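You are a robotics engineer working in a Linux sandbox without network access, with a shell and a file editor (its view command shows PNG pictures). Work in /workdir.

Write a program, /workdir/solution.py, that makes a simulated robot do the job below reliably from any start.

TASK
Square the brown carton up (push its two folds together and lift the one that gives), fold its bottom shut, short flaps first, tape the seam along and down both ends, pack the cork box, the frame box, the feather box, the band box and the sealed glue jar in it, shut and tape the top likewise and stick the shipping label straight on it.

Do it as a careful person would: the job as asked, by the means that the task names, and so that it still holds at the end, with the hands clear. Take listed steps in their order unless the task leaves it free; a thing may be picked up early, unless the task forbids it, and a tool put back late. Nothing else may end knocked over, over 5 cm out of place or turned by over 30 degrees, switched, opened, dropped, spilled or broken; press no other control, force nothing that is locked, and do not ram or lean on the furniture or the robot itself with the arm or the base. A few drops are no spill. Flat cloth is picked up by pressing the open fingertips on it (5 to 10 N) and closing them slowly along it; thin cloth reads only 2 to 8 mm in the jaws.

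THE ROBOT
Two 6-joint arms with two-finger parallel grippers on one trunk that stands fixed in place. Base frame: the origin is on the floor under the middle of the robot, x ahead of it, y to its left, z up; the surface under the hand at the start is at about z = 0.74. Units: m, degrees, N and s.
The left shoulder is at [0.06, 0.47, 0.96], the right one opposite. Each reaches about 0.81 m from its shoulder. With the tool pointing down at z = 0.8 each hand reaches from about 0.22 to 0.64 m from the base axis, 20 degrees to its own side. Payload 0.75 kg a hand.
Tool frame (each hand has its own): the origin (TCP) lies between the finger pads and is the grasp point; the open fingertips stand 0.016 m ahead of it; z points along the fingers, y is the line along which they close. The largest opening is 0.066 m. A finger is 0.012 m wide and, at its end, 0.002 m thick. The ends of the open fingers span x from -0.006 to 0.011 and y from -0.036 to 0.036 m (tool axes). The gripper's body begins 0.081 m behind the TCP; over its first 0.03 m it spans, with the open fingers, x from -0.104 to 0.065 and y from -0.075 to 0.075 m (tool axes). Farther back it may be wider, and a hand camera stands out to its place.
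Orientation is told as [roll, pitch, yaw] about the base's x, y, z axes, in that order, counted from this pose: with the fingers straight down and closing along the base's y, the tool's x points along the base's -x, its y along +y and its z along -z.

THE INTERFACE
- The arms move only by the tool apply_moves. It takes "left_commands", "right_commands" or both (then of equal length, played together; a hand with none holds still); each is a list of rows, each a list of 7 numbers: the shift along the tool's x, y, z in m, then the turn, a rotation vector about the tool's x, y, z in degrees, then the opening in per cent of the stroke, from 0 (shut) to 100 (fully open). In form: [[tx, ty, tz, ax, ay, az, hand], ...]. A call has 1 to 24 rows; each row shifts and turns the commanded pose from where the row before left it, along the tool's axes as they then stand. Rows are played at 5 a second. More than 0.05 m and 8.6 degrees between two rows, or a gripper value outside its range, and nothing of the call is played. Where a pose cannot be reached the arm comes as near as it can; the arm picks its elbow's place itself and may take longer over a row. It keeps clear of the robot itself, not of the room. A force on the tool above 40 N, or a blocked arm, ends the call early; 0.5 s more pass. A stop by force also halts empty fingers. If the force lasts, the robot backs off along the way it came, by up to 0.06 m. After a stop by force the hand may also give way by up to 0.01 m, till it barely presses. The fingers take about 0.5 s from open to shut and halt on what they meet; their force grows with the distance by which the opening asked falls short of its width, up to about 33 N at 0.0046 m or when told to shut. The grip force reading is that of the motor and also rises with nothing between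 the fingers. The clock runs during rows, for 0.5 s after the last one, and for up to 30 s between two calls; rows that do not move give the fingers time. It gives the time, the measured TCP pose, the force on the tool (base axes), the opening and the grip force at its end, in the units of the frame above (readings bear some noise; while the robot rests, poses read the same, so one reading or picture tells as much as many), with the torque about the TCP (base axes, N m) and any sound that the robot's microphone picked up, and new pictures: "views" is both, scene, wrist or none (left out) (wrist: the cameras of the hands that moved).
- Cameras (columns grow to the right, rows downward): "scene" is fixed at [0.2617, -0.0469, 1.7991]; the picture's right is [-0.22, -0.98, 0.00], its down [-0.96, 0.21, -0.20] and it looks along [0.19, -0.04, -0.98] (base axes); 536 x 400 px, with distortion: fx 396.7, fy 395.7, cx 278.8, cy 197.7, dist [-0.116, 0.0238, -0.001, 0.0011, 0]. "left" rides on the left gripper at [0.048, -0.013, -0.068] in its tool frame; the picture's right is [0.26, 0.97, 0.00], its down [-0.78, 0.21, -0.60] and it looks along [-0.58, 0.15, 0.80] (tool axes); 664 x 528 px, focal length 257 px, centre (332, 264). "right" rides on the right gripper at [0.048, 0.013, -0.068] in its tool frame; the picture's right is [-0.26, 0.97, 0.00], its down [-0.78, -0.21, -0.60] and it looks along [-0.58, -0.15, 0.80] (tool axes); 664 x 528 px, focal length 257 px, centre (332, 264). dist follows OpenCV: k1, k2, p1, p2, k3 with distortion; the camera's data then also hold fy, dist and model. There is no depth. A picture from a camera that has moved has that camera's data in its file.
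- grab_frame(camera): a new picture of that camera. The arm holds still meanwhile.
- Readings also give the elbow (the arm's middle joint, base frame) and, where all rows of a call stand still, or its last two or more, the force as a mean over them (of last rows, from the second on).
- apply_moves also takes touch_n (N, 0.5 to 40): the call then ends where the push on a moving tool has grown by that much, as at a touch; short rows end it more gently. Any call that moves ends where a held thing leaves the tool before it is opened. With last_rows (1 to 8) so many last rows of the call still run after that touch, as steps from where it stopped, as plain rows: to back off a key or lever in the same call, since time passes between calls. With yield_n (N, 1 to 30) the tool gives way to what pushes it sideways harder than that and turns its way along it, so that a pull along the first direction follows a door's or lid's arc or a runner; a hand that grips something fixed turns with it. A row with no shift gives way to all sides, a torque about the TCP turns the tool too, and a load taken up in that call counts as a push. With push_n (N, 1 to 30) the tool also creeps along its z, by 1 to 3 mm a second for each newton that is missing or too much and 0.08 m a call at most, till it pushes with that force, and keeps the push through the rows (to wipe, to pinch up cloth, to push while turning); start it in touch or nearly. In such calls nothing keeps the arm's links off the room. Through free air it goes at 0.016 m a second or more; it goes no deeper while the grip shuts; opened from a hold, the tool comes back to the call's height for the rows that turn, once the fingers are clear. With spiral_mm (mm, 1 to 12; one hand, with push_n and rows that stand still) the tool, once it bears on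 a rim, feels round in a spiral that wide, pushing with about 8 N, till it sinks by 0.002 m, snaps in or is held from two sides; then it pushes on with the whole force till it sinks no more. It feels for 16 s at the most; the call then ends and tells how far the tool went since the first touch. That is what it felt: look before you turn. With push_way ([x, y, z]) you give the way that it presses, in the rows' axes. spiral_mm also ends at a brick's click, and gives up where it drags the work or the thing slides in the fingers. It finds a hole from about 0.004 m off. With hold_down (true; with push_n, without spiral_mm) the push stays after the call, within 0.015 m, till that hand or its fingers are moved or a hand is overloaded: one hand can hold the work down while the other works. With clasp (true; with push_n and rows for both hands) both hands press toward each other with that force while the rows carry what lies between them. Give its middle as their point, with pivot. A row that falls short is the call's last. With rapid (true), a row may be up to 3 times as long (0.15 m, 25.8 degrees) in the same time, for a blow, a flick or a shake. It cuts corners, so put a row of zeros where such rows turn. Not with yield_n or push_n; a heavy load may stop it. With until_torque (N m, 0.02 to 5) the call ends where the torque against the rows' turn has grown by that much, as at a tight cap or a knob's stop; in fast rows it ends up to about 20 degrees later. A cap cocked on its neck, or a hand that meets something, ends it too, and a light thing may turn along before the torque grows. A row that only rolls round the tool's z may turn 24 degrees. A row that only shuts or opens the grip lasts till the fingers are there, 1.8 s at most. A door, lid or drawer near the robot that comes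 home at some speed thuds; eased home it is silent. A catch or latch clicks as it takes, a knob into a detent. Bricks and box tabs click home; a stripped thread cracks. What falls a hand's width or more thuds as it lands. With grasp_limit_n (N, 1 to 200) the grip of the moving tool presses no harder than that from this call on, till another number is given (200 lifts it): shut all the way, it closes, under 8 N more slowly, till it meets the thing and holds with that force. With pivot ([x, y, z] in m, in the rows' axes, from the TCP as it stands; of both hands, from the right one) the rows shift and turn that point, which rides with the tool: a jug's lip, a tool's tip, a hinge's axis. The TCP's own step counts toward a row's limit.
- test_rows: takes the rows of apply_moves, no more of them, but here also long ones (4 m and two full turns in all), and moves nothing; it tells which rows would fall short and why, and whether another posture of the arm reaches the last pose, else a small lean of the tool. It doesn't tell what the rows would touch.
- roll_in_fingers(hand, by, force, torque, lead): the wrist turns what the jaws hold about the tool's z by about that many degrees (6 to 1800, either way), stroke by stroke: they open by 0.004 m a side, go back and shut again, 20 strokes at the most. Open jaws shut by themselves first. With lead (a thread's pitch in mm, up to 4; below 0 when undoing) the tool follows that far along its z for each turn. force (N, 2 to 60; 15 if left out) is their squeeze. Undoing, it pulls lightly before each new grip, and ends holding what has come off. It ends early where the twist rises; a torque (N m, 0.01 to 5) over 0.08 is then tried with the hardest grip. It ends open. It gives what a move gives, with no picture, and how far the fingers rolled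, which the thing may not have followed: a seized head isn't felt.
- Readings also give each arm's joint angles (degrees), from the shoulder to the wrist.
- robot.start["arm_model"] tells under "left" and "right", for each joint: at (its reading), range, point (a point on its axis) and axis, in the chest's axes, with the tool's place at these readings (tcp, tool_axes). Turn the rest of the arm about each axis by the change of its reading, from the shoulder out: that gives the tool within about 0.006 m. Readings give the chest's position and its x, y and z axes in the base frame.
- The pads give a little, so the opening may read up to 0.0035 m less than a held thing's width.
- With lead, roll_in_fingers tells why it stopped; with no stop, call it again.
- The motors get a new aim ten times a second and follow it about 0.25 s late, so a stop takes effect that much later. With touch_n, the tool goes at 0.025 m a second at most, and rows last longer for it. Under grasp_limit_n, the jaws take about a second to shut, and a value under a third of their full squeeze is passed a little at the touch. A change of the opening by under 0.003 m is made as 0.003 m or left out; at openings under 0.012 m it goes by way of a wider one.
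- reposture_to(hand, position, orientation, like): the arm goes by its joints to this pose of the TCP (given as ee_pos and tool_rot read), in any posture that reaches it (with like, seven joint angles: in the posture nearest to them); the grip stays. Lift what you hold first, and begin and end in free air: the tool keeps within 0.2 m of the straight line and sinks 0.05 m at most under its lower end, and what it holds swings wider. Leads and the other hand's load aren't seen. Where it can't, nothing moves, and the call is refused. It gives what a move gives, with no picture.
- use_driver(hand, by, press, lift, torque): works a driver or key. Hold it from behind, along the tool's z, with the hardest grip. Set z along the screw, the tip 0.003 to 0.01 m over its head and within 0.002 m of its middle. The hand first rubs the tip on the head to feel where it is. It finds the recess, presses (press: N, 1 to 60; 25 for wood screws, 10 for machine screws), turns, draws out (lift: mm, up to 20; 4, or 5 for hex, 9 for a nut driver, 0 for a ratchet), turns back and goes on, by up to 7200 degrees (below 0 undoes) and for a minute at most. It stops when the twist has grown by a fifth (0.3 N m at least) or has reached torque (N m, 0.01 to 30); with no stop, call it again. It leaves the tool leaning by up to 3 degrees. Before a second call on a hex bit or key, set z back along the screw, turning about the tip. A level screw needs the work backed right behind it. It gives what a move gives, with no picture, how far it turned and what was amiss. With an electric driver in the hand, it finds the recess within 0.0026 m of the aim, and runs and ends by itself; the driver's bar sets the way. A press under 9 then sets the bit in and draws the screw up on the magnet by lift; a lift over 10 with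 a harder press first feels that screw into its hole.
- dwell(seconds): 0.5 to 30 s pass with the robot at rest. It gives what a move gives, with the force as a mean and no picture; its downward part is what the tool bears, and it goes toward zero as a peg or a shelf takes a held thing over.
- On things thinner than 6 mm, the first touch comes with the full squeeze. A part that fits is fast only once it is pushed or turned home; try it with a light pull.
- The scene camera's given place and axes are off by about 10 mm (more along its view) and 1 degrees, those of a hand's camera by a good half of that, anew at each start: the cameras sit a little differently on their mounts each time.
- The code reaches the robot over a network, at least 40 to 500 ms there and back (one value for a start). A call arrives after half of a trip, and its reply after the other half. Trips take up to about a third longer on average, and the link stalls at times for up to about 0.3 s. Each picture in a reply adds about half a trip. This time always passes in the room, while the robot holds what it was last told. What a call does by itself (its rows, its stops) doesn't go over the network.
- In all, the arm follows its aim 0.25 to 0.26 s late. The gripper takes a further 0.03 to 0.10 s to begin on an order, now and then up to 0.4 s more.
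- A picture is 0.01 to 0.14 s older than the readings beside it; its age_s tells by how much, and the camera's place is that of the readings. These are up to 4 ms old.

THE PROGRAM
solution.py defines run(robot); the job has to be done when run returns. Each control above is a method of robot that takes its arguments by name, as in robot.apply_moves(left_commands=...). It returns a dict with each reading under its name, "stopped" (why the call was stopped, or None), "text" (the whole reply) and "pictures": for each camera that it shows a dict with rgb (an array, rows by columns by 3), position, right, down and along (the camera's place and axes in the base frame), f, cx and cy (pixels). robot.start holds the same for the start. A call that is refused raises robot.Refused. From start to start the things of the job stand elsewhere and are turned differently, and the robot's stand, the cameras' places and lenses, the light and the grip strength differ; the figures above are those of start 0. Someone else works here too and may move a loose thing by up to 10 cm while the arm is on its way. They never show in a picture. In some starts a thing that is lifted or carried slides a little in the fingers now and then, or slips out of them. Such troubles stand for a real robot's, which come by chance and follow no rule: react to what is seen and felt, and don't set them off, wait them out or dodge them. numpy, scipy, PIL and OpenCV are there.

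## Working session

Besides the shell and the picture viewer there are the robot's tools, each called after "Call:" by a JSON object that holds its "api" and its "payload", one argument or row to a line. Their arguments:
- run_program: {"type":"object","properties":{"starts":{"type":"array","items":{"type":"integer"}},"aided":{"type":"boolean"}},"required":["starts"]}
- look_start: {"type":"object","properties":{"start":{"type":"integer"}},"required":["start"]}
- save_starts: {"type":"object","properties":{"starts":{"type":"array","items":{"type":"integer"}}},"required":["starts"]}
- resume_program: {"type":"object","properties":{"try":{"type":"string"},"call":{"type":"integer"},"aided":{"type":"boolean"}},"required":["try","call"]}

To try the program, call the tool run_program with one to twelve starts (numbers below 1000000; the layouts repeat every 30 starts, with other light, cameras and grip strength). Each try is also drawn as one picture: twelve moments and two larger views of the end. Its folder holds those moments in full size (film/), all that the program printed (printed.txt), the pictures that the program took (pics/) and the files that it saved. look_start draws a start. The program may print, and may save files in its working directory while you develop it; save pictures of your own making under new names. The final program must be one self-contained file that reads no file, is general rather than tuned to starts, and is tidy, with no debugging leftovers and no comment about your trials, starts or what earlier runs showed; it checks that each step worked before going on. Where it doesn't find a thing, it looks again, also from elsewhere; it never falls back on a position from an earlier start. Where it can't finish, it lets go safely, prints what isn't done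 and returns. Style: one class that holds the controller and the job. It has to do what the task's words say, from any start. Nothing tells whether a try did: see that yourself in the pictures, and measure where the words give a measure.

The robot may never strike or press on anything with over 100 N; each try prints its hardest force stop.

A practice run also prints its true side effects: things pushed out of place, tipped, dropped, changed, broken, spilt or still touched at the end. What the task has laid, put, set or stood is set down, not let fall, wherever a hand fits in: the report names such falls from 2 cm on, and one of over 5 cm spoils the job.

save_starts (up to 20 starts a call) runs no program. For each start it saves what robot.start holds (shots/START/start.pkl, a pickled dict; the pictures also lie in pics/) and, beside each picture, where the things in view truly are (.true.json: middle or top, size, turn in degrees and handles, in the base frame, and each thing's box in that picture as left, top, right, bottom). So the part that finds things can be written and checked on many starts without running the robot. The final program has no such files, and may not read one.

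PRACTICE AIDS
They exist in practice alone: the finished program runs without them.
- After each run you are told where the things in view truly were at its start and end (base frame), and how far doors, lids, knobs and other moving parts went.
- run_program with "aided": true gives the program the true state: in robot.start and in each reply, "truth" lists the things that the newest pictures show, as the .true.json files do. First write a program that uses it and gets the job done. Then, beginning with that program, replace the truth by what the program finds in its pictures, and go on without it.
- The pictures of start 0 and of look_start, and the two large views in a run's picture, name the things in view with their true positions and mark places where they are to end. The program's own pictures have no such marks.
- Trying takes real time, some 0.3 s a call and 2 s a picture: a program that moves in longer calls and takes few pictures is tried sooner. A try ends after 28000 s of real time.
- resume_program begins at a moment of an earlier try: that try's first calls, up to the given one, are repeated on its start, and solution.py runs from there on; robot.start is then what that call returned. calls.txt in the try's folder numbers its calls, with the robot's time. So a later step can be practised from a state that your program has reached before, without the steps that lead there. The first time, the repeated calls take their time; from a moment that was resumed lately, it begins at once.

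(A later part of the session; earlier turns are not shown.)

```bash
cd /workdir; cat src/40_motion.py
```

```text
class CartonPacker:
    """Drives both arms, keeps track of the things on the table and does the job."""

    def __init__(self, robot):
        self.robot = robot
        self.reply = robot.start
        self.random = np.random.default_rng(0)
        # What the calibration finds.
        self.offset = {hand: np.zeros(6) for hand in HANDS}
        self.base = {hand: np.eye(4) for hand in HANDS}
        self.mount = {camera: np.eye(4) for camera in (*HANDS, 'scene')}
        self.gains = {camera: np.ones(3) / 255 for camera in self.mount}
        # What each arm has been told.
        self.sent = {hand: self.read_pose(hand) for hand in HANDS}
        self.aim = {hand: self.joints(hand) for hand in HANDS}
        self.drift, self.strain, self.bias = ({hand: np.zeros(6) for hand in HANDS} for _ in range(3))
        self.force = {hand: np.zeros(3) for hand in HANDS}
        self.opening = {hand: STROKE for hand in HANDS}
        self.sounds = ''
        # The room.
        self.table = 0.74
        self.edges = vec(0.2, 0.3)
        self.fixtures = [block((0, 0, 0.796), (0.36, 1.2, 0.062))]
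        self.unknown = [block((0.6, 0, 0.8), (0.8, 2, 0.12)), block((0.85, 0, 0.9), (0.34, 2, 0.3))]
        self.place = {}
        self.held = {}
        self.bends = np.r_[2.0, np.zeros(8)]
        self.size = {name: size for name, (_, size) in GOODS.items()}
        self.packed = []

    # ------------------------------------------------------------------ readings

    def read_pose(self, hand):
        pose = shift(self.reply[hand + '_ee_pos'])
        pose[:3, :3] = Rotation.from_euler('xyz', self.reply[hand + '_tool_rot'], degrees=True).as_matrix()
        return pose @ turn(Y, 180)

    def joints(self, hand):
        """True joint angles; the pose reading is finer than the joint readings wherever the two agree."""
        coarse = np.delete(np.array(self.reply[hand + '_joint angles'], float), 2)
        fine = inverse(hand, self.read_pose(hand), 1 if coarse[4] > 0 else -1)
        return (fine if np.abs(fine - coarse).max() < 1 else coarse) + self.offset[hand]

    def tool(self, hand):
        """Where the tool truly is."""
        return self.base[hand] @ forward(hand, self.joints(hand))[0]

    def goal(self, hand):
        """Where the tool is meant to be."""
        return self.base[hand] @ forward(hand, self.aim[hand])[0]

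    def posture(self, hand, poses, bend=None):
        return inverse(hand, np.linalg.inv(self.base[hand]) @ poses, bend or np.sign(self.aim[hand][4]))

    def gap(self, hand):
        return self.reply[hand + '_grip_width']

    # ------------------------------------------------------------------ moving

    def command(self, hand, q, force):
        """The pose to send for the joints to rest at q with a force, despite their give and their friction."""
        tool, _, wrist = forward(hand, q)
        name, grip = self.held.get(hand, (None, None))
        lever = tool[:3, :3] @ (grip[:3, 3] if name == GUN else FINGERTIP)
        wrench = np.r_[force, np.cross(lever, force)]
        if name == GUN:
            wrench += 3 * np.r_[Z, np.cross(0.36 * lever, Z)]
        strain = jacobian(hand, q).T @ wrench / STIFFNESS + self.bias[hand]
        travel = q - self.aim[hand] + strain - self.strain[hand]
        self.aim[hand], self.strain[hand] = q, strain
        self.drift[hand] = np.clip(self.drift[hand] + travel / 0.15, -1, 1)
        stretch = norm(((wrist + tool[:3, 3]) / 2 - shoulder(hand))[:2]) - 0.4
        sag = vec(-0.2, -0.1 + 2.7 * stretch, 0.25, 0.55, 0.1, -0.2)
        friction = vec(0.1, 0.9 + 1.8 * stretch + 0.15 * (name == GUN), 0.35, 0.3, 0.35, 0.15)
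        return forward(hand, q - self.offset[hand] + friction * self.drift[hand] - sag + strain)[0]

    def play(self, paths, forces=None, **options):
        """Leads hands through poses, five a second, with `forces` as their last push or one for each pose."""
        count = max(map(len, paths.values()))
        postures = {hand: self.posture(hand, np.array([*path] + [path[-1]] * (count - len(path))))
                    for hand, path in paths.items()}
        for hand, q in postures.items():
            jump = np.abs(np.diff([self.aim[hand], *q], axis=0)).max()
            if not (((q > LIMITS[0] - 3) & (q < LIMITS[1] + 3)).all() and jump < 90):
                raise RuntimeError(f'the {hand} arm cannot reach')
        pushes = {hand: (forces or {}).get(hand, self.force[hand]) for hand in paths}
        pushes = {hand: push if push.ndim > 1 else np.linspace(self.force[hand], push, count + 1)[1:]
                  for hand, push in pushes.items()}
        rows = [{hand: self.sent[hand] for hand in paths}]
        for k in range(count):
            last, poses = rows[-1], {hand: self.command(hand, postures[hand][k], pushes[hand][k]) for hand in paths}
            parts = max(len(line(last[hand], poses[hand], 0.045, 8)) for hand in paths)
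            rows += [dict(zip(paths, row)) for row in zip(*(line(last[h], poses[h], count=parts) for h in paths))]
        self.force.update({hand: push[-1] for hand, push in pushes.items()})
        self.send(rows[1:], **options)

    def send(self, rows, **options):
        """Sends poses as relative rows, in as many calls as it takes."""
        while rows:
            commands = {hand + '_commands': [] for hand in rows[0]}
            for row in rows[:24]:
                for hand, pose in row.items():
                    step = [*between(self.sent[hand], pose), 100 * min(self.opening[hand] / STROKE, 1)]
                    commands[hand + '_commands'].append([float(value) for value in step])
                    self.sent[hand] = pose
            self.reply = self.robot.apply_moves(**commands, **options)
            self.sounds += ' '.join(re.findall(r'heard:.*', self.reply['text']))
            stopped, last = self.reply['stopped'], re.search(r'row (\d+)', self.reply['text'])
            played = min(int(last[1]) if last else 24, len(rows))
            if stopped:
                self.sent = {hand: self.read_pose(hand) for hand in HANDS}
                if 'held thing' not in stopped or any(map(self.has_lost, HANDS)):
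                    self.forget_aims()
                    raise RuntimeError(f'a move ended early ({stopped})')
                # A flap that slides off the fingers is reported as a thing let go: carry on from there.
                onward = [line(self.sent[hand], pose, count=4) for hand, pose in rows[played - 1].items()]
                rows[played:played] = [dict(zip(rows[0], poses)) for poses in zip(*onward)]
            elif 'out of reach' in self.reply['text']:
                self.sent.update(rows[played - 1])
                self.forget_aims()
                raise RuntimeError('a pose is out of reach')
            rows = rows[played if stopped else 24:]

    def forget_aims(self):
        """Takes the arms as they stand."""
        for hand in HANDS:
            self.aim[hand], self.force[hand] = self.joints(hand), np.zeros(3)
            self.drift[hand], self.strain[hand], self.bias[hand] = np.zeros((3, 6))

    def clamped(self, hand):
        """Whether a hand that is told to shut has something between its fingers."""
        return self.opening[hand] == 0 and self.gap(hand) > 0.0006

    def has_lost(self, hand):
        name = self.held.get(hand, (None,))[0]
        return name is not None and self.gap(hand) < {LABEL: -1, CARTON: 0.0006}.get(name, 0.012)

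    def go(self, hand, target, pace=0.03, swing=7.0, force=None):
        start = self.goal(hand)
        self.play({hand: eased(start, line(start, target, pace, swing))}, None if force is None else {hand: force})

    def go_by(self, hand, offset, pace=0.03):
        self.go(hand, shift(offset) @ self.goal(hand), pace)

    def go_both(self, targets, pace=0.02, swing=6.0, forces=None):
        count = max(len(line(self.goal(hand), pose, pace, swing)) for hand, pose in targets.items())
        self.play({hand: line(self.goal(hand), pose, count=count) for hand, pose in targets.items()}, forces)

    def press(self, hand, force, rows=5):
        self.play({hand: [self.goal(hand)] * rows}, {hand: force})

    def grip(self, hand, opening, **options):
        self.opening[hand] = opening
        self.play({hand: [self.goal(hand)] * 3}, **options)

    def trim(self, *hands):
        """Makes up for what free arms stand off their aims."""
        for hand in hands:
            self.bias[hand] = np.clip(self.bias[hand] + self.aim[hand] - self.joints(hand), -2.5, 2.5)
        self.play({hand: [self.goal(hand)] * 2 for hand in hands})

    def wait(self, seconds):
        self.reply = self.robot.dwell(seconds=seconds)

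    # ------------------------------------------------------------------ keeping clear

    def pose_of(self, name):
        for hand, (held, grip) in self.held.items():
            if held == name:
                return self.tool(hand) @ grip
        return self.place[name]

    def parts(self, name, bends=None):
        """A thing's boxes by their colour, in its own frame."""
        return {'card': carton_panels(self.bends if bends is None else bends)} if name == CARTON else SHAPES[name]

    def body(self, name):
        return np.concatenate(list(self.parts(name).values()))

    def obstacles(self, skip=()):
        """The boxes of all that stands in the room, the carton's last."""
        names = sorted((name for name in self.place if name not in skip), key=CARTON.__eq__)
        return np.concatenate([self.fixtures + self.unknown, *(self.pose_of(name) @ self.body(name) for name in names)])

    def carried(self, hand, opening=None):
        """Spheres round a hand and what it holds, in the tool's frame."""
        spheres = hand_spheres(self.opening[hand] if opening is None else opening)
        if hand in self.held:
            name, grip = self.held[hand]
            points = wireframe(grip @ self.body(name))
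            spheres = np.vstack([spheres, np.c_[points, np.full(len(points), 0.002)]])
        return spheres

    def gauge(self, hand, opening=None, skip=(), working=False):
        """A function that gives, for postures, the room to each obstacle, to the table and to the other arm.

        The fingers of a working hand may touch the table and the carton.
        """
        other = OTHER[hand]
        skip = [*skip, *(name for name, _ in self.held.values())]
        boxes, carried = self.obstacles(skip), self.carried(hand, opening)
        touchable = slice(len(self.obstacles([*skip, CARTON])), -1)
        (others,), other_radii = arm_spheres(other, self.aim[other][None], self.carried(other))

        def room(q):
            centres, radii = arm_spheres(hand, q, carried)
            squares = (centres ** 2).sum(-1)[..., None] + (others ** 2).sum(-1) - 2 * centres @ others.T
            apart = (np.sqrt(np.abs(squares)) - other_radii).min(-1) + (1 if other in skip else -0.008)
            gaps = np.dstack([distance(centres, boxes), centres[..., 2] - self.table, apart]) - radii[:, None]
            gaps[:, :FINGER_SPHERES, touchable] += working
            return gaps.min(1)
        return room

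    def choose(self, hand, paths, costs=0.0, opening=None, skip=(), bend=1, enough=14):
        """Index and margin (degrees or millimetres) of the path that is easiest to reach and keeps clearest."""
        q = self.posture(hand, np.array(paths), bend)
        jumps = np.abs(np.diff(q, axis=1, prepend=q[:, :1])).max((1, 2))
        margins = np.where(jumps > 150, -99, np.minimum(leeway(q).min(1), enough))
        room, checked = self.gauge(hand, opening, skip, working=True), margins <= -99
        while True:
            k = np.argmax(np.minimum(margins, 10 * margins - 45) - costs)
            if checked[k]:
                return k, margins[k]
            margins[k], checked[k] = min(margins[k], 1000 * room(q[k]).min()), True

    def best(self, hand, options, path, cost=None, **settings):
        """The option, a tuple of arguments for `path` and `cost`, whose path suits a hand best."""
        options = list(options)
        costs = np.array([cost(*option) if cost else 0 for option in options])
        k, margin = self.choose(hand, [path(*option) for option in options], costs, **settings)
        if margin < -4:
            raise RuntimeError(f'the {hand} hand has no room to work')
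        return options[k]

    def route(self, hand, end):
        """Postures through which the arm gets to `end` with room to spare."""
        start, room = self.aim[hand], self.gauge(hand)
        ends = np.array([start, end])
        tight, tools = room(ends), forward(hand, ends)[0][:, :3, 3]

        def free(a, b):
            q = np.linspace(a, b, int(np.abs((b - a) * (1, 1, 1, 0.4, 0.5, 0.4)).max() / 2) + 2)
            away = norm(forward(hand, q)[0][:, None, :3, 3] - tools)
            need = np.minimum((tight - 0.003 + 0.12 * np.maximum(away[..., None] - 0.03, 0)).min(1), 0.03)
            return all((room(q[k::4]) > need[k::4]).all() for k in range(min(4, len(q))))

        if free(start, end):
            return [end]
        trees = [[[start]], [[end]]]
        for k in range(500):
            spread = vec(12, 10, 12, 15, 15, 20) * (0.5 + k / 100)
            via = start + (end - start) * self.random.choice([0, 0.5, 1]) + self.random.normal(size=6) * spread
            via[1] -= spread[1]
            if leeway(via) < 4 or via[4] * start[4] < 0 or room(via[None]).min() < min(0.02, tight.min()):
                continue
            links = [next((branch + [via] for branch in tree[:1] + tree[:0:-1][:3] if free(branch[-1], via)), None)
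                     for tree in trees]
            if all(links):
                return links[0][1:] + links[1][-2::-1]
            for tree, link in zip(trees, links):
                if link:
                    tree.append(link)
        raise RuntimeError(f'the {hand} arm finds no free way')

    def travel(self, hand, end):
        """Takes an arm through free air to a posture."""
        self.bias[hand] = np.zeros(6)
        if end[4] * self.aim[hand][4] < 0:
            aloft = vec(10, -20, 95, 0, -25 * np.sign(end[4]), 0)
            self.travel(hand, aloft)
            read = aloft * (1, 1, 1, 1, -1, 1) - self.offset[hand]
            self.sent[hand] = pose = forward(hand, read)[0]
            angles = Rotation.from_matrix((pose @ turn(Y, 180))[:3, :3]).as_euler('xyz', degrees=True)
            self.reply = self.robot.reposture_to(hand=hand, position=pose[:3, 3].tolist(),
                                                 orientation=angles.tolist(), like=np.insert(read, 2, 0).tolist())
            self.aim[hand] = read + self.offset[hand]
        path, start = [], self.aim[hand]
        pace = 0.025 if hand in self.held else 0.038
        for stop in self.route(hand, end):
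            poses = forward(hand, np.linspace(start, stop, 11))[0]
            steps = np.array([between(a, b) for a, b in zip(poses, poses[1:])]) * 10
            count = max(norm(steps[:, :3]).max() / pace, norm(steps[:, 3:]).max() / 7, np.abs(stop - start).max() / 12)
            poses = self.base[hand] @ forward(hand, np.linspace(start, stop, int(count) + 2))[0]
            path, start = path + eased(poses[0], poses[1:]), stop
        self.play({hand: path})

    def move(self, hand, target, opening=None, bend=1):
        """Takes a tool through free air to a pose."""
        end = self.posture(hand, target, bend)
        if leeway(end) < -3:
            raise RuntimeError(f'the {hand} arm cannot reach')
        if opening is not None:
            self.opening[hand] = opening
        self.travel(hand, end)

    def park(self, *hands):
        for hand in hands:
            rest = shift((0.3, 0.6 * SIDE[hand], 1.05)) @ pointing(0, 90)
            if norm(between(self.goal(hand), rest)) > 0.01:
                self.move(hand, rest)
```

```bash
cd /workdir; cat src/70_setup.py src/72_stand.py
```

```text
    # ------------------------------------------------------------------ squaring the carton up

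    def pin_pose(self, flat, hold, height=0.0, inward=0.0):
        """The left hand's shut fingertips on the strip of the lower layer that the upper one leaves bare."""
        spot = apply(flat, (-0.055, 0, SHORT_HINGE + FLAP - inward))
        spot[2] = self.table + BOARD + height
        return tip_at(spot, turn(Z, bearing(-flat[:3, 2])) @ pointing(*hold), vec(0.005, -0.002, 0))

    def lift_pose(self, flat, hold, angle, radius=0.14):
        """The right hand's lower fingertip under the fold that gives, with the walls opened by an angle."""
        along, (slope, swing, side) = flat[:3, 0], hold
        hinge = apply(flat, (0.03, 0, 0.085)) * (1, 1, 0) + (self.table + BOARD) * Z
        spot = hinge + radius * (cos(angle) * along + sin(angle) * Z) + 0.005 * (sin(angle) * along - cos(angle) * Z)
        attitude = pointing(bearing(-along) + swing, max(35, slope - 0.8 * angle), 90 * side)
        return tip_at(spot, attitude, -side * STROKE / 2 * Y)

    def plan_squaring(self):
        """A place for the flat carton where both hands can open it, and the room that this takes."""
        here, plans = self.place[CARTON], []
        sheet = block((-0.005, 0.02, 0), (0.385, 0.06, 0.27))
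        points = {name: wireframe(self.place[name] @ self.body(name), 0.012) for name in (GUN, FEEDER, *GOODS)}
        staying = [name for name in GOODS if name not in self.in_the_way(self.work_room())]
        for x, y, yaw in itertools.product(np.arange(0.435, 0.52, 0.015), np.arange(-0.24, -0.05, 0.02),
                                           range(-125, -79, 5)):
            flat = shift((x, y, here[2, 3])) @ turn(Z, yaw) @ shift(WIDTH / 2 * X) @ turn(X, 90)
            holds = [hold for hold in PIN_HOLDS if self.pin_margin(flat, hold) > 7]
            if holds:
                swept = np.array(line(here, flat, count=4)[1:]) @ sheet
                tight = -min(0, apply(flat, (0, 0, LONG_HINGE + FLAP))[0] - self.edges[0] + 0.01,
                             distance(points[GUN], swept).min(), 3 * distance(points[FEEDER], swept[-1:]).min())
                spheres = hand_spheres(0)
                centres = apply(self.pin_pose(flat, holds[0]), spheres[:, :3])
                room = np.array([*swept, *(block(centre, [2 * radius + 0.02] * 3) for centre, radius
                                           in zip(centres, spheres[:, 3]) if centre[2] - radius < self.table + 0.05)])
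                step = between(here, flat)
                moved = sum(distance(points[name], room).min() < 0 for name in staying)
                plans.append((60 * norm(step[:3]) + 0.1 * norm(step[3:]) + 5 * moved + 1000 * tight, flat, room))
        for _, flat, room in sorted(plans, key=first):
            if self.squaring_grips(flat, list(GOODS))[0] > 6:
                return flat, room
        raise RuntimeError('there is no place to open the carton')

    def pin_margin(self, flat, hold):
        """How well the left hand reaches the strip, with the lower aim of its push clear of the robot's stand."""
        pose, spheres = self.pin_pose(flat, hold), hand_spheres(0)
        stand = distance(apply(raised(pose, -0.035), spheres[:, :3]), self.fixtures[0][None])[:, 0] - spheres[:, 3]
        return min(leeway(self.posture(LEFT, pose, 1)), 1000 * stand.min() + 6)

    def squaring_grips(self, flat, skip=()):
        """The margin with which the hands can open the carton where it lies, and how each is best held."""
        skip = (CARTON, *HANDS, *skip)
        pin = max(PIN_HOLDS, key=lambda hold: min(self.pin_margin(flat, hold), 7))
        _, left = self.choose(LEFT, [[self.pin_pose(flat, pin, 0, inward) for inward in (-0.005, 0.008)]], 0, 0, skip)
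        holds = list(itertools.product((50, 60, 70), (0, -15, 15), (1, -1)))
        lifts = [[self.lift_pose(flat, hold, angle, 0.165) for angle in (4, 50, 110)] for hold in holds]
        j, right = self.choose(RIGHT, lifts, 0.1 * np.abs(holds).sum(1), STROKE, skip, enough=10)
        return min(left, right, self.pin_margin(flat, pin)), pin, holds[j]

    def slide_flat(self, target):
        """Slides the flat carton toward a pose under the right hand's fingertips; small circles let it turn."""
        def hold(pose, azimuth):
            return tip_at(apply(pose, (-0.01, 0.005, 0)), pointing(bearing(pose[:3, 0]) + azimuth, 86))

        azimuth, = self.best(RIGHT, zip(range(0, 360, 30)),
                             lambda azimuth: [hold(self.place[CARTON], azimuth), hold(target, azimuth)],
                             lambda azimuth: 0.02 * abs(azimuth - 120), opening=STROKE)
        self.move(RIGHT, raised(hold(self.place[CARTON], azimuth), 0.05), STROKE)
        if self.see(CARTON, ('scene', RIGHT)) > 0.02:
            return
        twist = wrap(bearing(target[:3, 0]) - bearing(self.place[CARTON][:3, 0]))
        start, end = hold(self.place[CARTON], azimuth), hold(target, azimuth + np.clip(0.6 * twist, -12, 12))
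        self.touch(RIGHT, start, -Z)
        self.press(RIGHT, -10 * Z)
        circles = round(abs(twist) / 8)
        path = line(start, end, count=max(16 * circles, len(line(start, end, 0.006))))
        angles = np.linspace(0, 360 * circles, len(path) + 1)[1:]
        path = np.array([shift(0.008 * min(1, angle / 120, (angles[-1] - angle) / 120) * heading(angle)) @ pose
                         for angle, pose in zip(angles, path)])
        self.play({RIGHT: path}, {RIGHT: 5 * unit(np.diff(path[:, :3, 3], axis=0, prepend=[start[:3, 3]])) - 10 * Z})
        self.press(RIGHT, 0 * Z)
        self.go_by(RIGHT, 0.06 * Z)
        self.place[CARTON] = target
        self.see(CARTON, ('scene', RIGHT))

    def touch(self, hand, target, way):
        """Brings a hand up to a surface, the last part slowly and along `way`."""
        self.go(hand, shift(-0.016 * way) @ target, 0.015)
        self.trim(hand)
        self.go(hand, target, 0.004)

    def open_carton(self):
        """Pushes the right fold toward the left one and lifts it, while the left hand holds the lower layer."""
        self.see(CARTON, ('scene',))
        heights = itertools.cycle((0.003, 0.0045, 0.0015))
        for _ in range(12):
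            target, room = self.plan_squaring()
            self.make_room([*room, *self.work_room()])
            step = between(self.place[CARTON], target)
            if norm(step[:3]) > 0.03 or self.squaring_grips(self.place[CARTON])[0] < 3:
                self.slide_flat(target)
            elif self.lift_fold(next(heights)):
                return
        raise RuntimeError('the carton does not open')

    def opened(self, flat, angle):
        """Notes that the walls have opened by an angle over a front wall that has stayed put."""
        self.place[CARTON] = flat @ shift(WIDTH / 2 * (heading(angle) - heading(2)))
        self.bends[0] = angle

    def lift_fold(self, height):
        """One try at opening the flat carton, with the left fingers coming in at a height; tells whether it opened."""
        _, pin, hold = self.squaring_grips(self.place[CARTON])
        self.move(RIGHT, raised(self.lift_pose(self.place[CARTON], hold, 4, 0.165), 0.06), STROKE)
        self.move(LEFT, self.pin_pose(self.place[CARTON], pin, 0.065, -0.006), 0)
        if self.see(CARTON) > 0.01:
            return False
        flat = self.place[CARTON]
        self.touch(LEFT, self.pin_pose(flat, pin, height + 0.003, -0.008), -Z)
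        self.go(LEFT, self.pin_pose(flat, pin, height + 0.002, -0.006), 0.001)
        self.trim(LEFT)
        self.go(LEFT, self.pin_pose(flat, pin, height, 0.002), 0.002)
        self.trace('in')
        self.go(LEFT, self.pin_pose(flat, pin, 0, 0.008), 0.0008, force=-16 * Z)
        self.see(CARTON)
        flat = self.place[CARTON]
        self.touch(RIGHT, self.lift_pose(flat, hold, 2, 0.158), -Z)
        self.trace('z%.1f' % (1e3 * (apply(self.tool(RIGHT), (.004, -hold[2] * .035, .016))[2] - self.table)))
        self.go(RIGHT, self.lift_pose(flat, hold, 2.3), 0.003)
        self.trace('z%.1f' % (1e3 * (apply(self.tool(RIGHT), (.004, -hold[2] * .035, .016))[2] - self.table)))
        self.play({RIGHT: [self.lift_pose(flat, hold, angle) for angle in np.arange(3, 46, 2)]})
        self.opened(flat, 42)
        share = self.fit(CARTON, self.look('scene', LEFT), self.place[CARTON], (0.01, 0.01, 0, 0, 0, 4, 0.3))[0]
        self.trace('lift %.2f' % share)
        if share < 0.7:
            self.press(LEFT, 0 * Z)
            self.go(LEFT, self.pin_pose(flat, pin, 0.005, -0.008), 0.004)
            self.play({RIGHT: [self.lift_pose(flat, hold, angle) for angle in np.arange(43, 3, -2.5)]})
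            self.go(RIGHT, self.lift_pose(flat, hold, 4, 0.17), 0.01)
            self.opened(flat, 2)
        else:
            arc = [self.lift_pose(flat, hold, angle, 0.148 - angle / 4000) for angle in np.arange(48, 106, 3)]
            self.play({RIGHT: arc})
            self.wait(10)
            self.trace('top')
            self.play({RIGHT: arc[::-1]})
            self.go(RIGHT, self.lift_pose(flat, hold, 25, 0.19), 0.01)
            self.press(LEFT, 0 * Z)
            self.go_by(LEFT, 0.012 * Z, 0.004)
            self.opened(flat, 54)
        self.go(LEFT, self.pin_pose(flat, pin, 0.065, -0.008), 0.015)
        self.go(LEFT, self.pin_pose(flat, pin, 0.1, -0.03), 0.015)
        self.park(LEFT)
        self.see(CARTON, ('scene', RIGHT), LYING)
        return self.bends[0] > 25

    def work_room(self):
        """The space in which the carton is stood up, shut and turned over."""
        return [shift((*WORK_SPOT, self.table)) @ turn(Z, WORK_YAW) @ block((0, 0, 0), (0.33, 0.22, 0.2)),
                block((WORK_SPOT[0] + 0.02, WORK_SPOT[1] - 0.02, self.table), (0.28, 0.29, 0.2))]

    def stand_back(self, *hands):
        """Takes hands off the work."""
        for hand in hands:
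            if self.force[hand].any():
                self.press(hand, 0 * Z)
            tool = self.goal(hand)
            if self.gauge(hand)(self.aim[hand][None]).min() < 0.02:
                ways = [shift(up * Z - back * tool[:3, 2]) @ tool for back in (0.05, 0.025, 0) for up in (0.01, 0.06)]
                self.go(hand, ways[self.choose(hand, [[way] for way in ways], bend=None)[0]], 0.012)
        self.park(*hands)


    # ------------------------------------------------------------------ handling the open carton

    def flap(self, k, fold=None):
        """The frame of one of the flaps at the end that is being worked on."""
        return self.place[CARTON] @ flap_frame(self.bends[0], k, self.bends[1 + k] if fold is None else fold)

    def standing(self, spot=WORK_SPOT, yaw=WORK_YAW):
        """The carton's pose when it stands at a spot, on its lower flaps' edges or on its shut bottom."""
        return shift((*spot, self.table + (FACE if self.bends[5] > 45 else LONG_HINGE + FLAP))) @ turn(Z, yaw)

    def take_flap(self, hand, grasp, spread):
        """Shuts a hand on its long flap."""
        k = LONG_FLAP[hand]
        for _ in range(4):
            self.move(hand, self.flap(k) @ before_edge(grasp), 0.045)
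            if self.see(CARTON, ('scene', hand), spread) < 0.02:
                self.go(hand, self.flap(k) @ grasp, 0.01)
                self.trim(hand)
                self.grip(hand, 0)
                if self.clamped(hand):
                    return
                self.leave_flap(hand)
        raise RuntimeError(f'the {hand} hand does not get hold of the flap')

    def leave_flap(self, hand):
        self.held.pop(hand, None)
        self.grip(hand, 0.045)
        self.go_by(hand, 0.05 * self.flap(LONG_FLAP[hand])[:3, 2], 0.015)

    def stand_up(self, along, leans):
        """Takes the lying carton by its upper flap and holds it upright over the work spot; gives the grasp."""
        def stages():
            lying = self.place[CARTON]
            middle = vec(*(lying[:2, 3] + WORK_SPOT) / 2, self.standing()[2, 3] + 0.07)
            return raised(lying, 0.06), axes(Z, np.cross(Z, lying[:3, 0]), middle), raised(self.standing(), 0.06)

        def path(lean, roll, tilt):
            grasp = edge_grasp(along, lean, roll, tilt=tilt)
            return [self.flap(2) @ before_edge(grasp), self.flap(2) @ grasp,
                    *(pose @ straight @ edge_grasp(along, lean, roll)
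                      for a, b in zip(stages(), stages()[1:]) for pose in (a, *line(a, b, count=4)))]

        straight = flap_frame(self.bends[0], 2, 0)
        lean, roll, tilt = self.best(RIGHT, itertools.product(leans, (0, 180), (0, 8, 16, 22)), path,
                                     lambda lean, roll, tilt: 0.1 * abs(lean - leans[0]) + 0.15 * tilt,
                                     opening=0.045, skip=[CARTON])
        self.take_flap(RIGHT, edge_grasp(along, lean, roll, tilt=tilt), LYING)
        grasp = edge_grasp(along, lean, roll)
        lifted, upright, over = stages()
        self.held[RIGHT] = CARTON, np.linalg.inv(straight @ grasp)
        self.go(RIGHT, self.holding_at(RIGHT, lifted), 0.01, 3)
        self.go(RIGHT, self.holding_at(RIGHT, upright), 0.012, 4)
        self.move(RIGHT, self.holding_at(RIGHT, over))
        self.go(RIGHT, self.holding_at(RIGHT, raised(over, -0.045)), 0.01)
        self.trim(RIGHT)
        self.place[CARTON] = self.pose_of(CARTON)
        del self.held[RIGHT]
        if not self.clamped(RIGHT):
            raise RuntimeError('the carton slipped out of the fingers')
        return grasp

    def work_flaps(self, pose, grasps, states):
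        """Leads the long flaps through states, each the angle between the walls and the flaps' fold."""
        self.play({hand: [pose @ flap_frame(skew, LONG_FLAP[hand], fold) @ grasp for skew, fold in states]
                   for hand, grasp in grasps.items()})

    def second_grasp(self, along, pose, states):
        """The left hand's grasp with which it can follow its flap through states."""
        def path(lean, roll):
            return [self.flap(0) @ before_edge(edge_grasp(along, lean, roll)),
                    *(pose @ flap_frame(skew, 0, fold) @ edge_grasp(along, lean, roll) for skew, fold in states)]

        return edge_grasp(along, *self.best(LEFT, itertools.product((20, 30, 40, 50, 60), (0, 180)), path,
                                            lambda lean, roll: 0.05 * lean, opening=0.045, skip=[CARTON]))

    def spread_flaps(self, pose, grasps, fold):
        """Both hands bend the long flaps outward, out of the way; then the left one lets go."""
        self.work_flaps(pose, grasps, np.linspace((90, 0), (90, fold), 14))
        self.wait(5)
        self.trace('spread')
        self.work_flaps(pose, grasps, np.linspace((90, fold), (90, fold / 2), 8))
        self.place[CARTON], self.bends[[0, 1, 3]] = pose, (90, fold / 2, fold / 2)
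        self.leave_flap(LEFT)

    def square_walls(self):
        """Stands the carton bottom up and folds its corners the other way, so far that they spring back square."""
        grasps = {RIGHT: self.stand_up(0.075, (0, 10, -10, -20))}
        pose, peak = raised(self.standing(), 0.015), 152
        for _ in range(4):
            grasps[LEFT] = self.second_grasp(0.075, pose, [(self.bends[0], 0), (peak, 0), (90, 0), (90, -30)])
            self.take_flap(LEFT, grasps[LEFT], HANGING)
            self.work_flaps(pose, grasps, np.linspace((self.bends[0], 0), (peak, 0), 24))
            self.wait(10)
            self.trace('peak')
            self.work_flaps(pose, grasps, np.linspace((peak, 0), (90, 0), 18))
            self.spread_flaps(pose, grasps, -30)
            self.see(CARTON, spread=HANGING)
            miss = 90 - self.bends[0]
            if abs(miss) < 4:
                break
            peak = np.clip(peak + 1.6 * miss, 20, 172) if miss * (peak - 90) > 0 else 90 + 15 * np.sign(miss)
        self.go(RIGHT, self.standing() @ flap_frame(90, 2, -15) @ grasps[RIGHT], 0.004)
        self.place[CARTON] = self.standing()
        self.leave_flap(RIGHT)
        self.see(CARTON, spread=STANDING)
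        if abs(self.bends[0] - 90) > 7:
            raise RuntimeError('the carton does not stay square')

    def shift_carton(self, spot=WORK_SPOT, yaw=WORK_YAW, within=0.02):
        """Draws the standing carton to a place by its near flap, unless it is there."""
        target = self.standing(spot, yaw)
        for _ in range(4):
            step = between(self.place[CARTON], target)
            if norm(step[:3]) < within and norm(step[3:]) < 300 * within:
                return
            self.park(LEFT)
            local = flap_frame(self.bends[0], 2, self.bends[3])
            grasp = edge_grasp(0, *self.best(
                RIGHT, itertools.product((0, 20, 40, -20), (0, 180)),
                lambda *hold: [pose @ local @ edge_grasp(0, *hold, depth) for pose, depth in
                               ((self.place[CARTON], -0.02), (self.place[CARTON], 0.04), (target, 0.04))],
                lambda lean, roll: 0.1 * abs(lean - 20), opening=0.045, skip=[CARTON]), 0.04)
            self.take_flap(RIGHT, grasp, STANDING)
            grip = np.linalg.solve(self.place[CARTON], self.goal(RIGHT))
            self.play({RIGHT: [raised(pose @ grip, 0.006) for pose in line(self.place[CARTON], target, 0.008, 3)]})
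            self.go(RIGHT, target @ grip, 0.003)
            self.place[CARTON] = target
            self.leave_flap(RIGHT)
            self.see(CARTON, ('scene', RIGHT), STANDING)
        raise RuntimeError('the carton does not come to its place')
```

```bash
cd /workdir; cat src/74_shut.py src/90_run.py src/60_goods.py
```

```text
    # ------------------------------------------------------------------ folding an end shut

    def on_flap(self, k, fold, radius, attitude, along=0.0, beside=0.0):
        """Fingertips on the outside of a flap; the attitude is in the carton's frame."""
        spot = apply(flap_frame(self.bends[0], k, fold), (along, -BOARD / 2, radius))
        return self.place[CARTON] @ tip_at(spot, attitude, beside)

    def fold_short_flap(self, k, opening):
        """The right hand folds a short flap in and pinches it to its wall, so that it springs back no higher than level.

        The left hand holds the far flap; pushing close to that one keeps the walls from racking.
        """
        def at(inward, height, lean, roll):
            spot = np.interp(inward, (0.025, 0.052), (0.045, 0.08 * sin(lean))) * side, inward - STROKE / 2, height
            attitude = turn(X, 3 + 100 * min(height, 0.06)) @ turn(Y, 180 - side * lean) @ turn(Z, roll)
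            return self.flap(k, 0) @ tip_at(spot, attitude)

        def path(*hold):
            arc = [(0.06 * sin(fold), 0.06 * cos(fold)) for fold in range(-15, 61, 5)]
            down = np.linspace((0.052, 0.03), (0.048, -0.03), 10)
            return [at(*place, *hold) for place in ((-0.018, 0.1), (-0.017, 0.085), (-0.016, 0.07), *arc, *down)]

        side = k - 2
        self.take_flap(LEFT, self.second_grasp(0.06 * side, self.place[CARTON], [self.bends[:2]]), STANDING)
        before, self.bends[1 + k] = self.bends[1 + k], 120
        hold = self.best(RIGHT, itertools.product((20, 12, 28), (0, 180)), lambda *hold: path(*hold)[::4], opening=STROKE)
        self.bends[1 + k] = before
        self.move(RIGHT, path(*hold)[0], STROKE)
        self.see(CARTON, ('scene', RIGHT), STANDING)
        *way, deep = path(*hold)
        self.play({RIGHT: way[:13]})
        self.trace('short')
        self.play({RIGHT: [*way[13:], deep]})
        for gap in np.linspace(STROKE, opening, 4)[1:]:
            self.opening[RIGHT] = gap
            self.go(RIGHT, shift((gap / 2 - 0.018) * self.flap(k, 0)[:3, 1]) @ deep, 0.003)
        self.wait(5)
        self.trace('pinch')
        self.opening[RIGHT] = 0.05
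        self.play({RIGHT: [*line(self.goal(RIGHT), deep, 0.008), *way[:-10:-1], at(0.052, 0.05, *hold),
                           at(0.052, 0.08, *hold)]})
        self.bends[1 + k] = 90
        self.leave_flap(LEFT)
        self.check_flap(k)

    def check_flap(self, k):
        """Sees how far a flap has sprung back."""
        views, fits = self.look('scene', *HANDS), []
        for self.bends[1 + k] in (92, 65, 35, 5):
            fits.append(self.fit(CARTON, views, self.place[CARTON], STANDING))
        self.trace(str([(round(f[0], 2), round(f[2][1 + k])) for f in fits]).replace('np.float64', ''))
        _, self.place[CARTON], self.bends = max(fits, key=first)

    def fold_short_flaps(self):
        self.see(CARTON, ('scene', RIGHT), STANDING)
        for opening, k in itertools.product((0.022, 0.018, 0.014), (3, 1)):
            if self.bends[1 + k] < 80:
                self.shift_carton()
                self.fold_short_flap(k, opening)
        if self.bends[[2, 4]].min() < 75:
            raise RuntimeError('the short flaps do not stay down')

    def fold_long_flaps(self):
        """Each hand folds a long flap while the other one steadies the carton; the left one then holds both down."""
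        def left(fold, radius, along, side, outer=0):
            return self.on_flap(0, fold, radius, pointing(180, 57, 90 - 90 * side), along, outer * side * STROKE / 2 * Y)

        def right(fold, radius, side):
            return self.on_flap(2, fold, radius, pointing(-90, 52, 90 * side), 0, side * STROKE / 2 * Y)

        for _ in range(4):
            self.shift_carton()
            far, near = self.bends[1], self.bends[3] - 20
            a, = self.best(LEFT, zip((1, -1)), lambda side: [left(far, 0.11, 0, side), left(90, 0.044, 0.055, side, 1)],
                           skip=(CARTON, RIGHT))
            b, = self.best(RIGHT, zip((1, -1)), lambda side: [right(near, 0.062, side), right(90, 0.052, side)],
                           skip=(CARTON, LEFT))
            self.move(RIGHT, right(near, 0.062, b), STROKE)
            self.move(LEFT, left(far, 0.11, 0, a), 0.045)
            if self.see(CARTON, spread=STANDING) < 0.01:
                break
        self.go(LEFT, left(self.bends[1], 0.05, 0, a), 0.015)
        self.go(LEFT, left(0, 0.03, 0, a), 0.006)
        self.grip(LEFT, 0)
        self.play({RIGHT: [right(fold, np.interp(fold, (30, 90), (0.062, 0.052)), b)
                           for fold in np.linspace(near, 90, 24)]})
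        self.press(RIGHT, -10 * Z - 3 * self.place[CARTON][:3, 1])
        self.trace('near')
        self.grip(LEFT, 0.026)
        self.go(LEFT, left(0, 0.05, 0.055, a), 0.015)
        self.opening[LEFT] = STROKE
        self.go(LEFT, left(-5, 0.062, 0.055, a, 1), 0.01)
        self.play({LEFT: [left(fold, np.interp(fold, (40, 90), (0.062, 0.044)), 0.055, a, 1)
                          for fold in np.linspace(-5, 90, 22)]})
        self.press(LEFT, -18 * Z)
        self.bends[1:5] = 90
        self.press(RIGHT, 0 * Z)
        self.go_by(RIGHT, 0.05 * (Z + self.place[CARTON][:3, 1]))
        self.see(CARTON, spread=STANDING)
        if self.tool(LEFT)[2, 3] - self.goal(LEFT)[2, 3] > 0.008:
            raise RuntimeError('the long flaps do not go down')
        self.bends[1:5] = 90

    # ------------------------------------------------------------------ taping

    def roller_at(self, along, height, lean):
        """The tool pose that has the roller over the seam, at a height above the shut end."""
        gun = shift((along, 0, FACE + height)) @ turn(Y, 90 + lean) @ turn(X, -90)
        return self.holding_at(RIGHT, self.place[CARTON] @ gun)

    def hold_edge(self):
        """The left hand bears on the carton's far edge, clear of the seam."""
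        def pose(azimuth, slope):
            return self.place[CARTON] @ tip_at((0, -0.066, FACE), pointing(azimuth, slope))

        target = pose(*self.best(LEFT, itertools.product((125, 140, 110), (45, 55)), lambda *hold: [pose(*hold)],
                                 lambda azimuth, slope: 0.2 * (abs(azimuth - 125) + slope), opening=0))
        self.move(LEFT, raised(target, 0.025), 0)
        self.go(LEFT, target, 0.005)
        self.press(LEFT, -20 * Z)

    def lay_tape(self):
        """Rolls one strip up the far end wall, along the seam and down the near end wall, and cuts it."""
        wall = END + ROLLER
        self.move(RIGHT, self.roller_at(-wall - 0.025, 0.03, -5))
        self.check_grip(RIGHT)
        self.see(CARTON)
        along, across = self.place[CARTON][:3, :2].T
        self.touch(RIGHT, self.roller_at(-wall, -0.035, -15), along)
        self.trace('wall', GUN)
        self.press(RIGHT, 12 * along, 12)
        self.go(RIGHT, self.roller_at(-wall, -0.002, -15), 0.003)
        self.go(RIGHT, self.roller_at(-wall, 0.004, -15), 0.0015, force=0 * Z)
        for place in ((-wall, 0.025, 0), (-0.097, 0.022, 6), (-0.097, ROLLER, 6)):
            self.go(RIGHT, self.roller_at(*place), 0.004)
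        self.press(RIGHT, -16 * Z)
        self.go(RIGHT, self.roller_at(-0.04, ROLLER, 6), 0.005)
        self.trace('top', GUN)
        self.press(LEFT, 0 * Z)
        self.go_by(LEFT, 0.03 * (Z + along))
        self.go_by(LEFT, -0.2 * across)
        self.go(RIGHT, self.roller_at(0.08, ROLLER, 10), 0.006)
        self.hold_edge()
        self.trace('edge')
        self.go(RIGHT, self.roller_at(0.101, ROLLER, 10), 0.003, force=-9 * Z)
        self.press(RIGHT, 0 * Z)
        self.play({RIGHT: [self.roller_at(*place) for place in
                           np.linspace((0.101, ROLLER + 0.002, 10), (wall + 0.012, ROLLER + 0.005, 72), 15)]})
        self.go(RIGHT, self.roller_at(wall + 0.008, -0.007, 72), 0.004)
        self.trim(RIGHT)
        self.go(RIGHT, self.roller_at(wall, -0.008, 72), 0.003)
        self.press(RIGHT, -10 * along, 10)
        self.trace('near', GUN)
        self.go(RIGHT, self.roller_at(wall, -0.058, 72), 0.003)
        self.press(RIGHT, -3 * along)
        self.sounds = ''
        for lean in range(64, 25, -6):
            if 'snap' not in self.sounds:
                self.go(RIGHT, self.roller_at(wall, -0.058, lean), swing=3)
        self.go(RIGHT, shift(0.03 * along) @ self.goal(RIGHT), 0.015, force=0 * Z)
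        self.go_by(RIGHT, 0.08 * Z)

    def seal(self):
        """Folds the long flaps down and tapes the seam."""
        self.fold_long_flaps()
        if not any(self.pick(RIGHT, GUN, GUN_GRASP, 0.022, 200) for _ in range(5)):
            raise RuntimeError('the tape gun cannot be picked up')
        home = self.place[GUN]
        self.lay_tape()
        self.stand_back(LEFT)
        self.put(RIGHT, home)
        self.see(CARTON, ('scene',))

    def steps(self):
        return [('find the things', self.survey), ('open the carton', self.open_carton),
                ('square the carton up', self.square_walls), ('fold the short bottom flaps', self.fold_short_flaps),
                ('shut and tape the bottom', self.seal)]
    # ------------------------------------------------------------------ carrying things

    def pick(self, hand, name, grasp, width, limit=14):
        """Takes a thing up with the tool at `grasp` in its frame; False if it is no longer where it was."""
        self.move(hand, raised(self.place[name] @ grasp, 0.07), STROKE)
        if self.see(name, (hand, 'scene')) > 0.015:
            return False
        self.go(hand, raised(self.place[name] @ grasp, 0.04), 0.008)
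        self.trim(hand)
        if self.see(name, (hand,)) > 0.015:
            return False
        self.go(hand, raised(self.place[name] @ grasp, 0.033), 0.004)
        self.go(hand, self.place[name] @ grasp, 0.006)
        self.grip(hand, 0, grasp_limit_n=limit)
        if abs(self.gap(hand) + 0.001 - width) > 0.005:
            self.grip(hand, STROKE, grasp_limit_n=200)
            self.go_by(hand, 0.07 * Z)
            return False
        self.held[hand] = name, np.linalg.inv(grasp)
        self.go_by(hand, 0.06 * Z, 0.01)
        return True

    def check_grip(self, hand):
        """Sees how a thing has slid between the pads."""
        name, grip = self.held[hand]
        views = self.look(hand)
        tool = self.tool(hand)
        share, pose, _ = self.fit(name, views, tool @ grip, (0.01, 0.0005, 0.01, 0.5, 10, 0.5), tool)
        if self.has_lost(hand):
            raise RuntimeError(f'the {name} slipped out of the fingers')
        if share > 0.4:
            self.held[hand] = name, np.linalg.solve(tool, pose)

    def holding_at(self, hand, pose):
        """The tool pose that brings the held thing to a pose."""
        return pose @ np.linalg.inv(self.held[hand][1])

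    def let_go(self, hand, opening=STROKE):
        name = self.held[hand][0]
        self.place[name] = self.pose_of(name)
        del self.held[hand]
        self.grip(hand, opening, grasp_limit_n=200)

    def put(self, hand, pose):
        """Sets the held thing down on the table."""
        name = self.held[hand][0]
        self.move(hand, self.holding_at(hand, raised(pose, 0.06)))
        self.check_grip(hand)
        self.go(hand, self.holding_at(hand, raised(pose, 0.018)), 0.01)
        self.trim(hand)
        self.go(hand, self.holding_at(hand, pose), 0.005)
        self.let_go(hand)
        self.place[name] = pose
        self.go_by(hand, 0.07 * Z, 0.015)
        self.see(name, (hand, 'scene'))

    def plan_carry(self, hand, name, poses, costs):
        """The cheapest way for a hand to bring one of the goods to one of the poses: cost, grasp, width, pose."""
        size, here = self.size[name], self.place[name]
        yaws = range(0, 360, 20) if name == JAR else range(0, 360, 90 if size[0] < 0.061 else 180)
        options = list(itertools.product(yaws, (90, 80, 70, 60, 50, 42)))
        grasps = [tip_at((0.008 - size[2] / 2) * Z + 0.01 * cos(slope) * heading(yaw), pointing(yaw, slope))
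                  for yaw, slope in options]
        widths = [size[0] if yaw % 180 == 90 else size[1] for yaw, _ in options]
        best, ranked = (np.inf, None, None, None), []
        for (_, slope), grasp, width in zip(options, grasps, widths):
            margin = self.choose(hand, [[here @ grasp, raised(here @ grasp, 0.07)]], 0, STROKE, [name], enough=9)[1]
            if margin > 0:
                ranked.append((0.05 * abs(80 - slope) + 3 * (width > 0.058) - margin, grasp, width))
        for cost, grasp, width in sorted(ranked, key=first)[:3] if len(poses) else ():
            paths = np.stack([poses @ grasp, raised(poses @ grasp, 0.07)], 1)
            k, margin = self.choose(hand, paths, costs, STROKE, [name], enough=9)
            if margin > 2:
                best = min(best, (cost + costs[k] - margin, grasp, width, poses[k]), key=first)
        return best

    def ferry(self, name, spot, keep_out, hands=HANDS, yaws=range(0, 360, 30), within=1.0):
        """Moves one of the goods to the free place nearest to a spot; tells whether there was a way."""
        for _ in range(4):
            cells = GRID[::4, ::4].reshape(-1, 3)
            cells = cells[(norm(cells[:, :2] - spot) < within) & (cells[:, 0] < 0.62)]
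            rest = (self.table + self.size[name][2] / 2) * Z
            boxes, poses, costs = np.array([*self.obstacles([name]), *keep_out]), [], []
            for yaw in yaws:
                points = cells[:, None] + rest + wireframe(turn(Z, yaw) @ self.body(name))
                room = distance(points, boxes).min((1, 2))
                inside = (points[..., 0].min(1) > self.edges[0]) & (points[..., 1].max(1) < self.edges[1])
                for cell, spare in zip(cells[inside & (room > 0.008)], room[inside & (room > 0.008)]):
                    poses.append(shift(cell + rest) @ turn(Z, yaw))
                    costs.append(40 * norm(cell[:2] - spot) - 200 * min(spare, 0.03))
            plans = {hand: self.plan_carry(hand, name, np.array(poses), np.array(costs)) for hand in hands}
            hand = min(plans, key=lambda hand: plans[hand][0])
            cost, grasp, width, pose = plans[hand]
            if grasp is None:
                return False
            self.park(*(other for other in HANDS if other != hand))
            if self.pick(hand, name, grasp, width):
                self.put(hand, pose)
                return True
        raise RuntimeError(f'the {name} cannot be picked up')

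    def in_the_way(self, boxes, names=GOODS, room=0.0):
        return [name for name in names if name not in self.packed
                and distance(wireframe(self.place[name] @ self.body(name)), np.array(boxes)).min() < room]

    def make_room(self, boxes):
        """Moves the goods that stand in the boxes aside."""
        for _ in range(8):
            self.park(*HANDS)
            self.review()
            names = sorted(self.in_the_way(boxes), key=lambda name: -self.place[name][1, 3])
            if not names:
                return
            if not any(self.ferry(name, vec(0.38, 0.16), boxes) for name in names):
                break
        raise RuntimeError('there is no room to work on the table')
```

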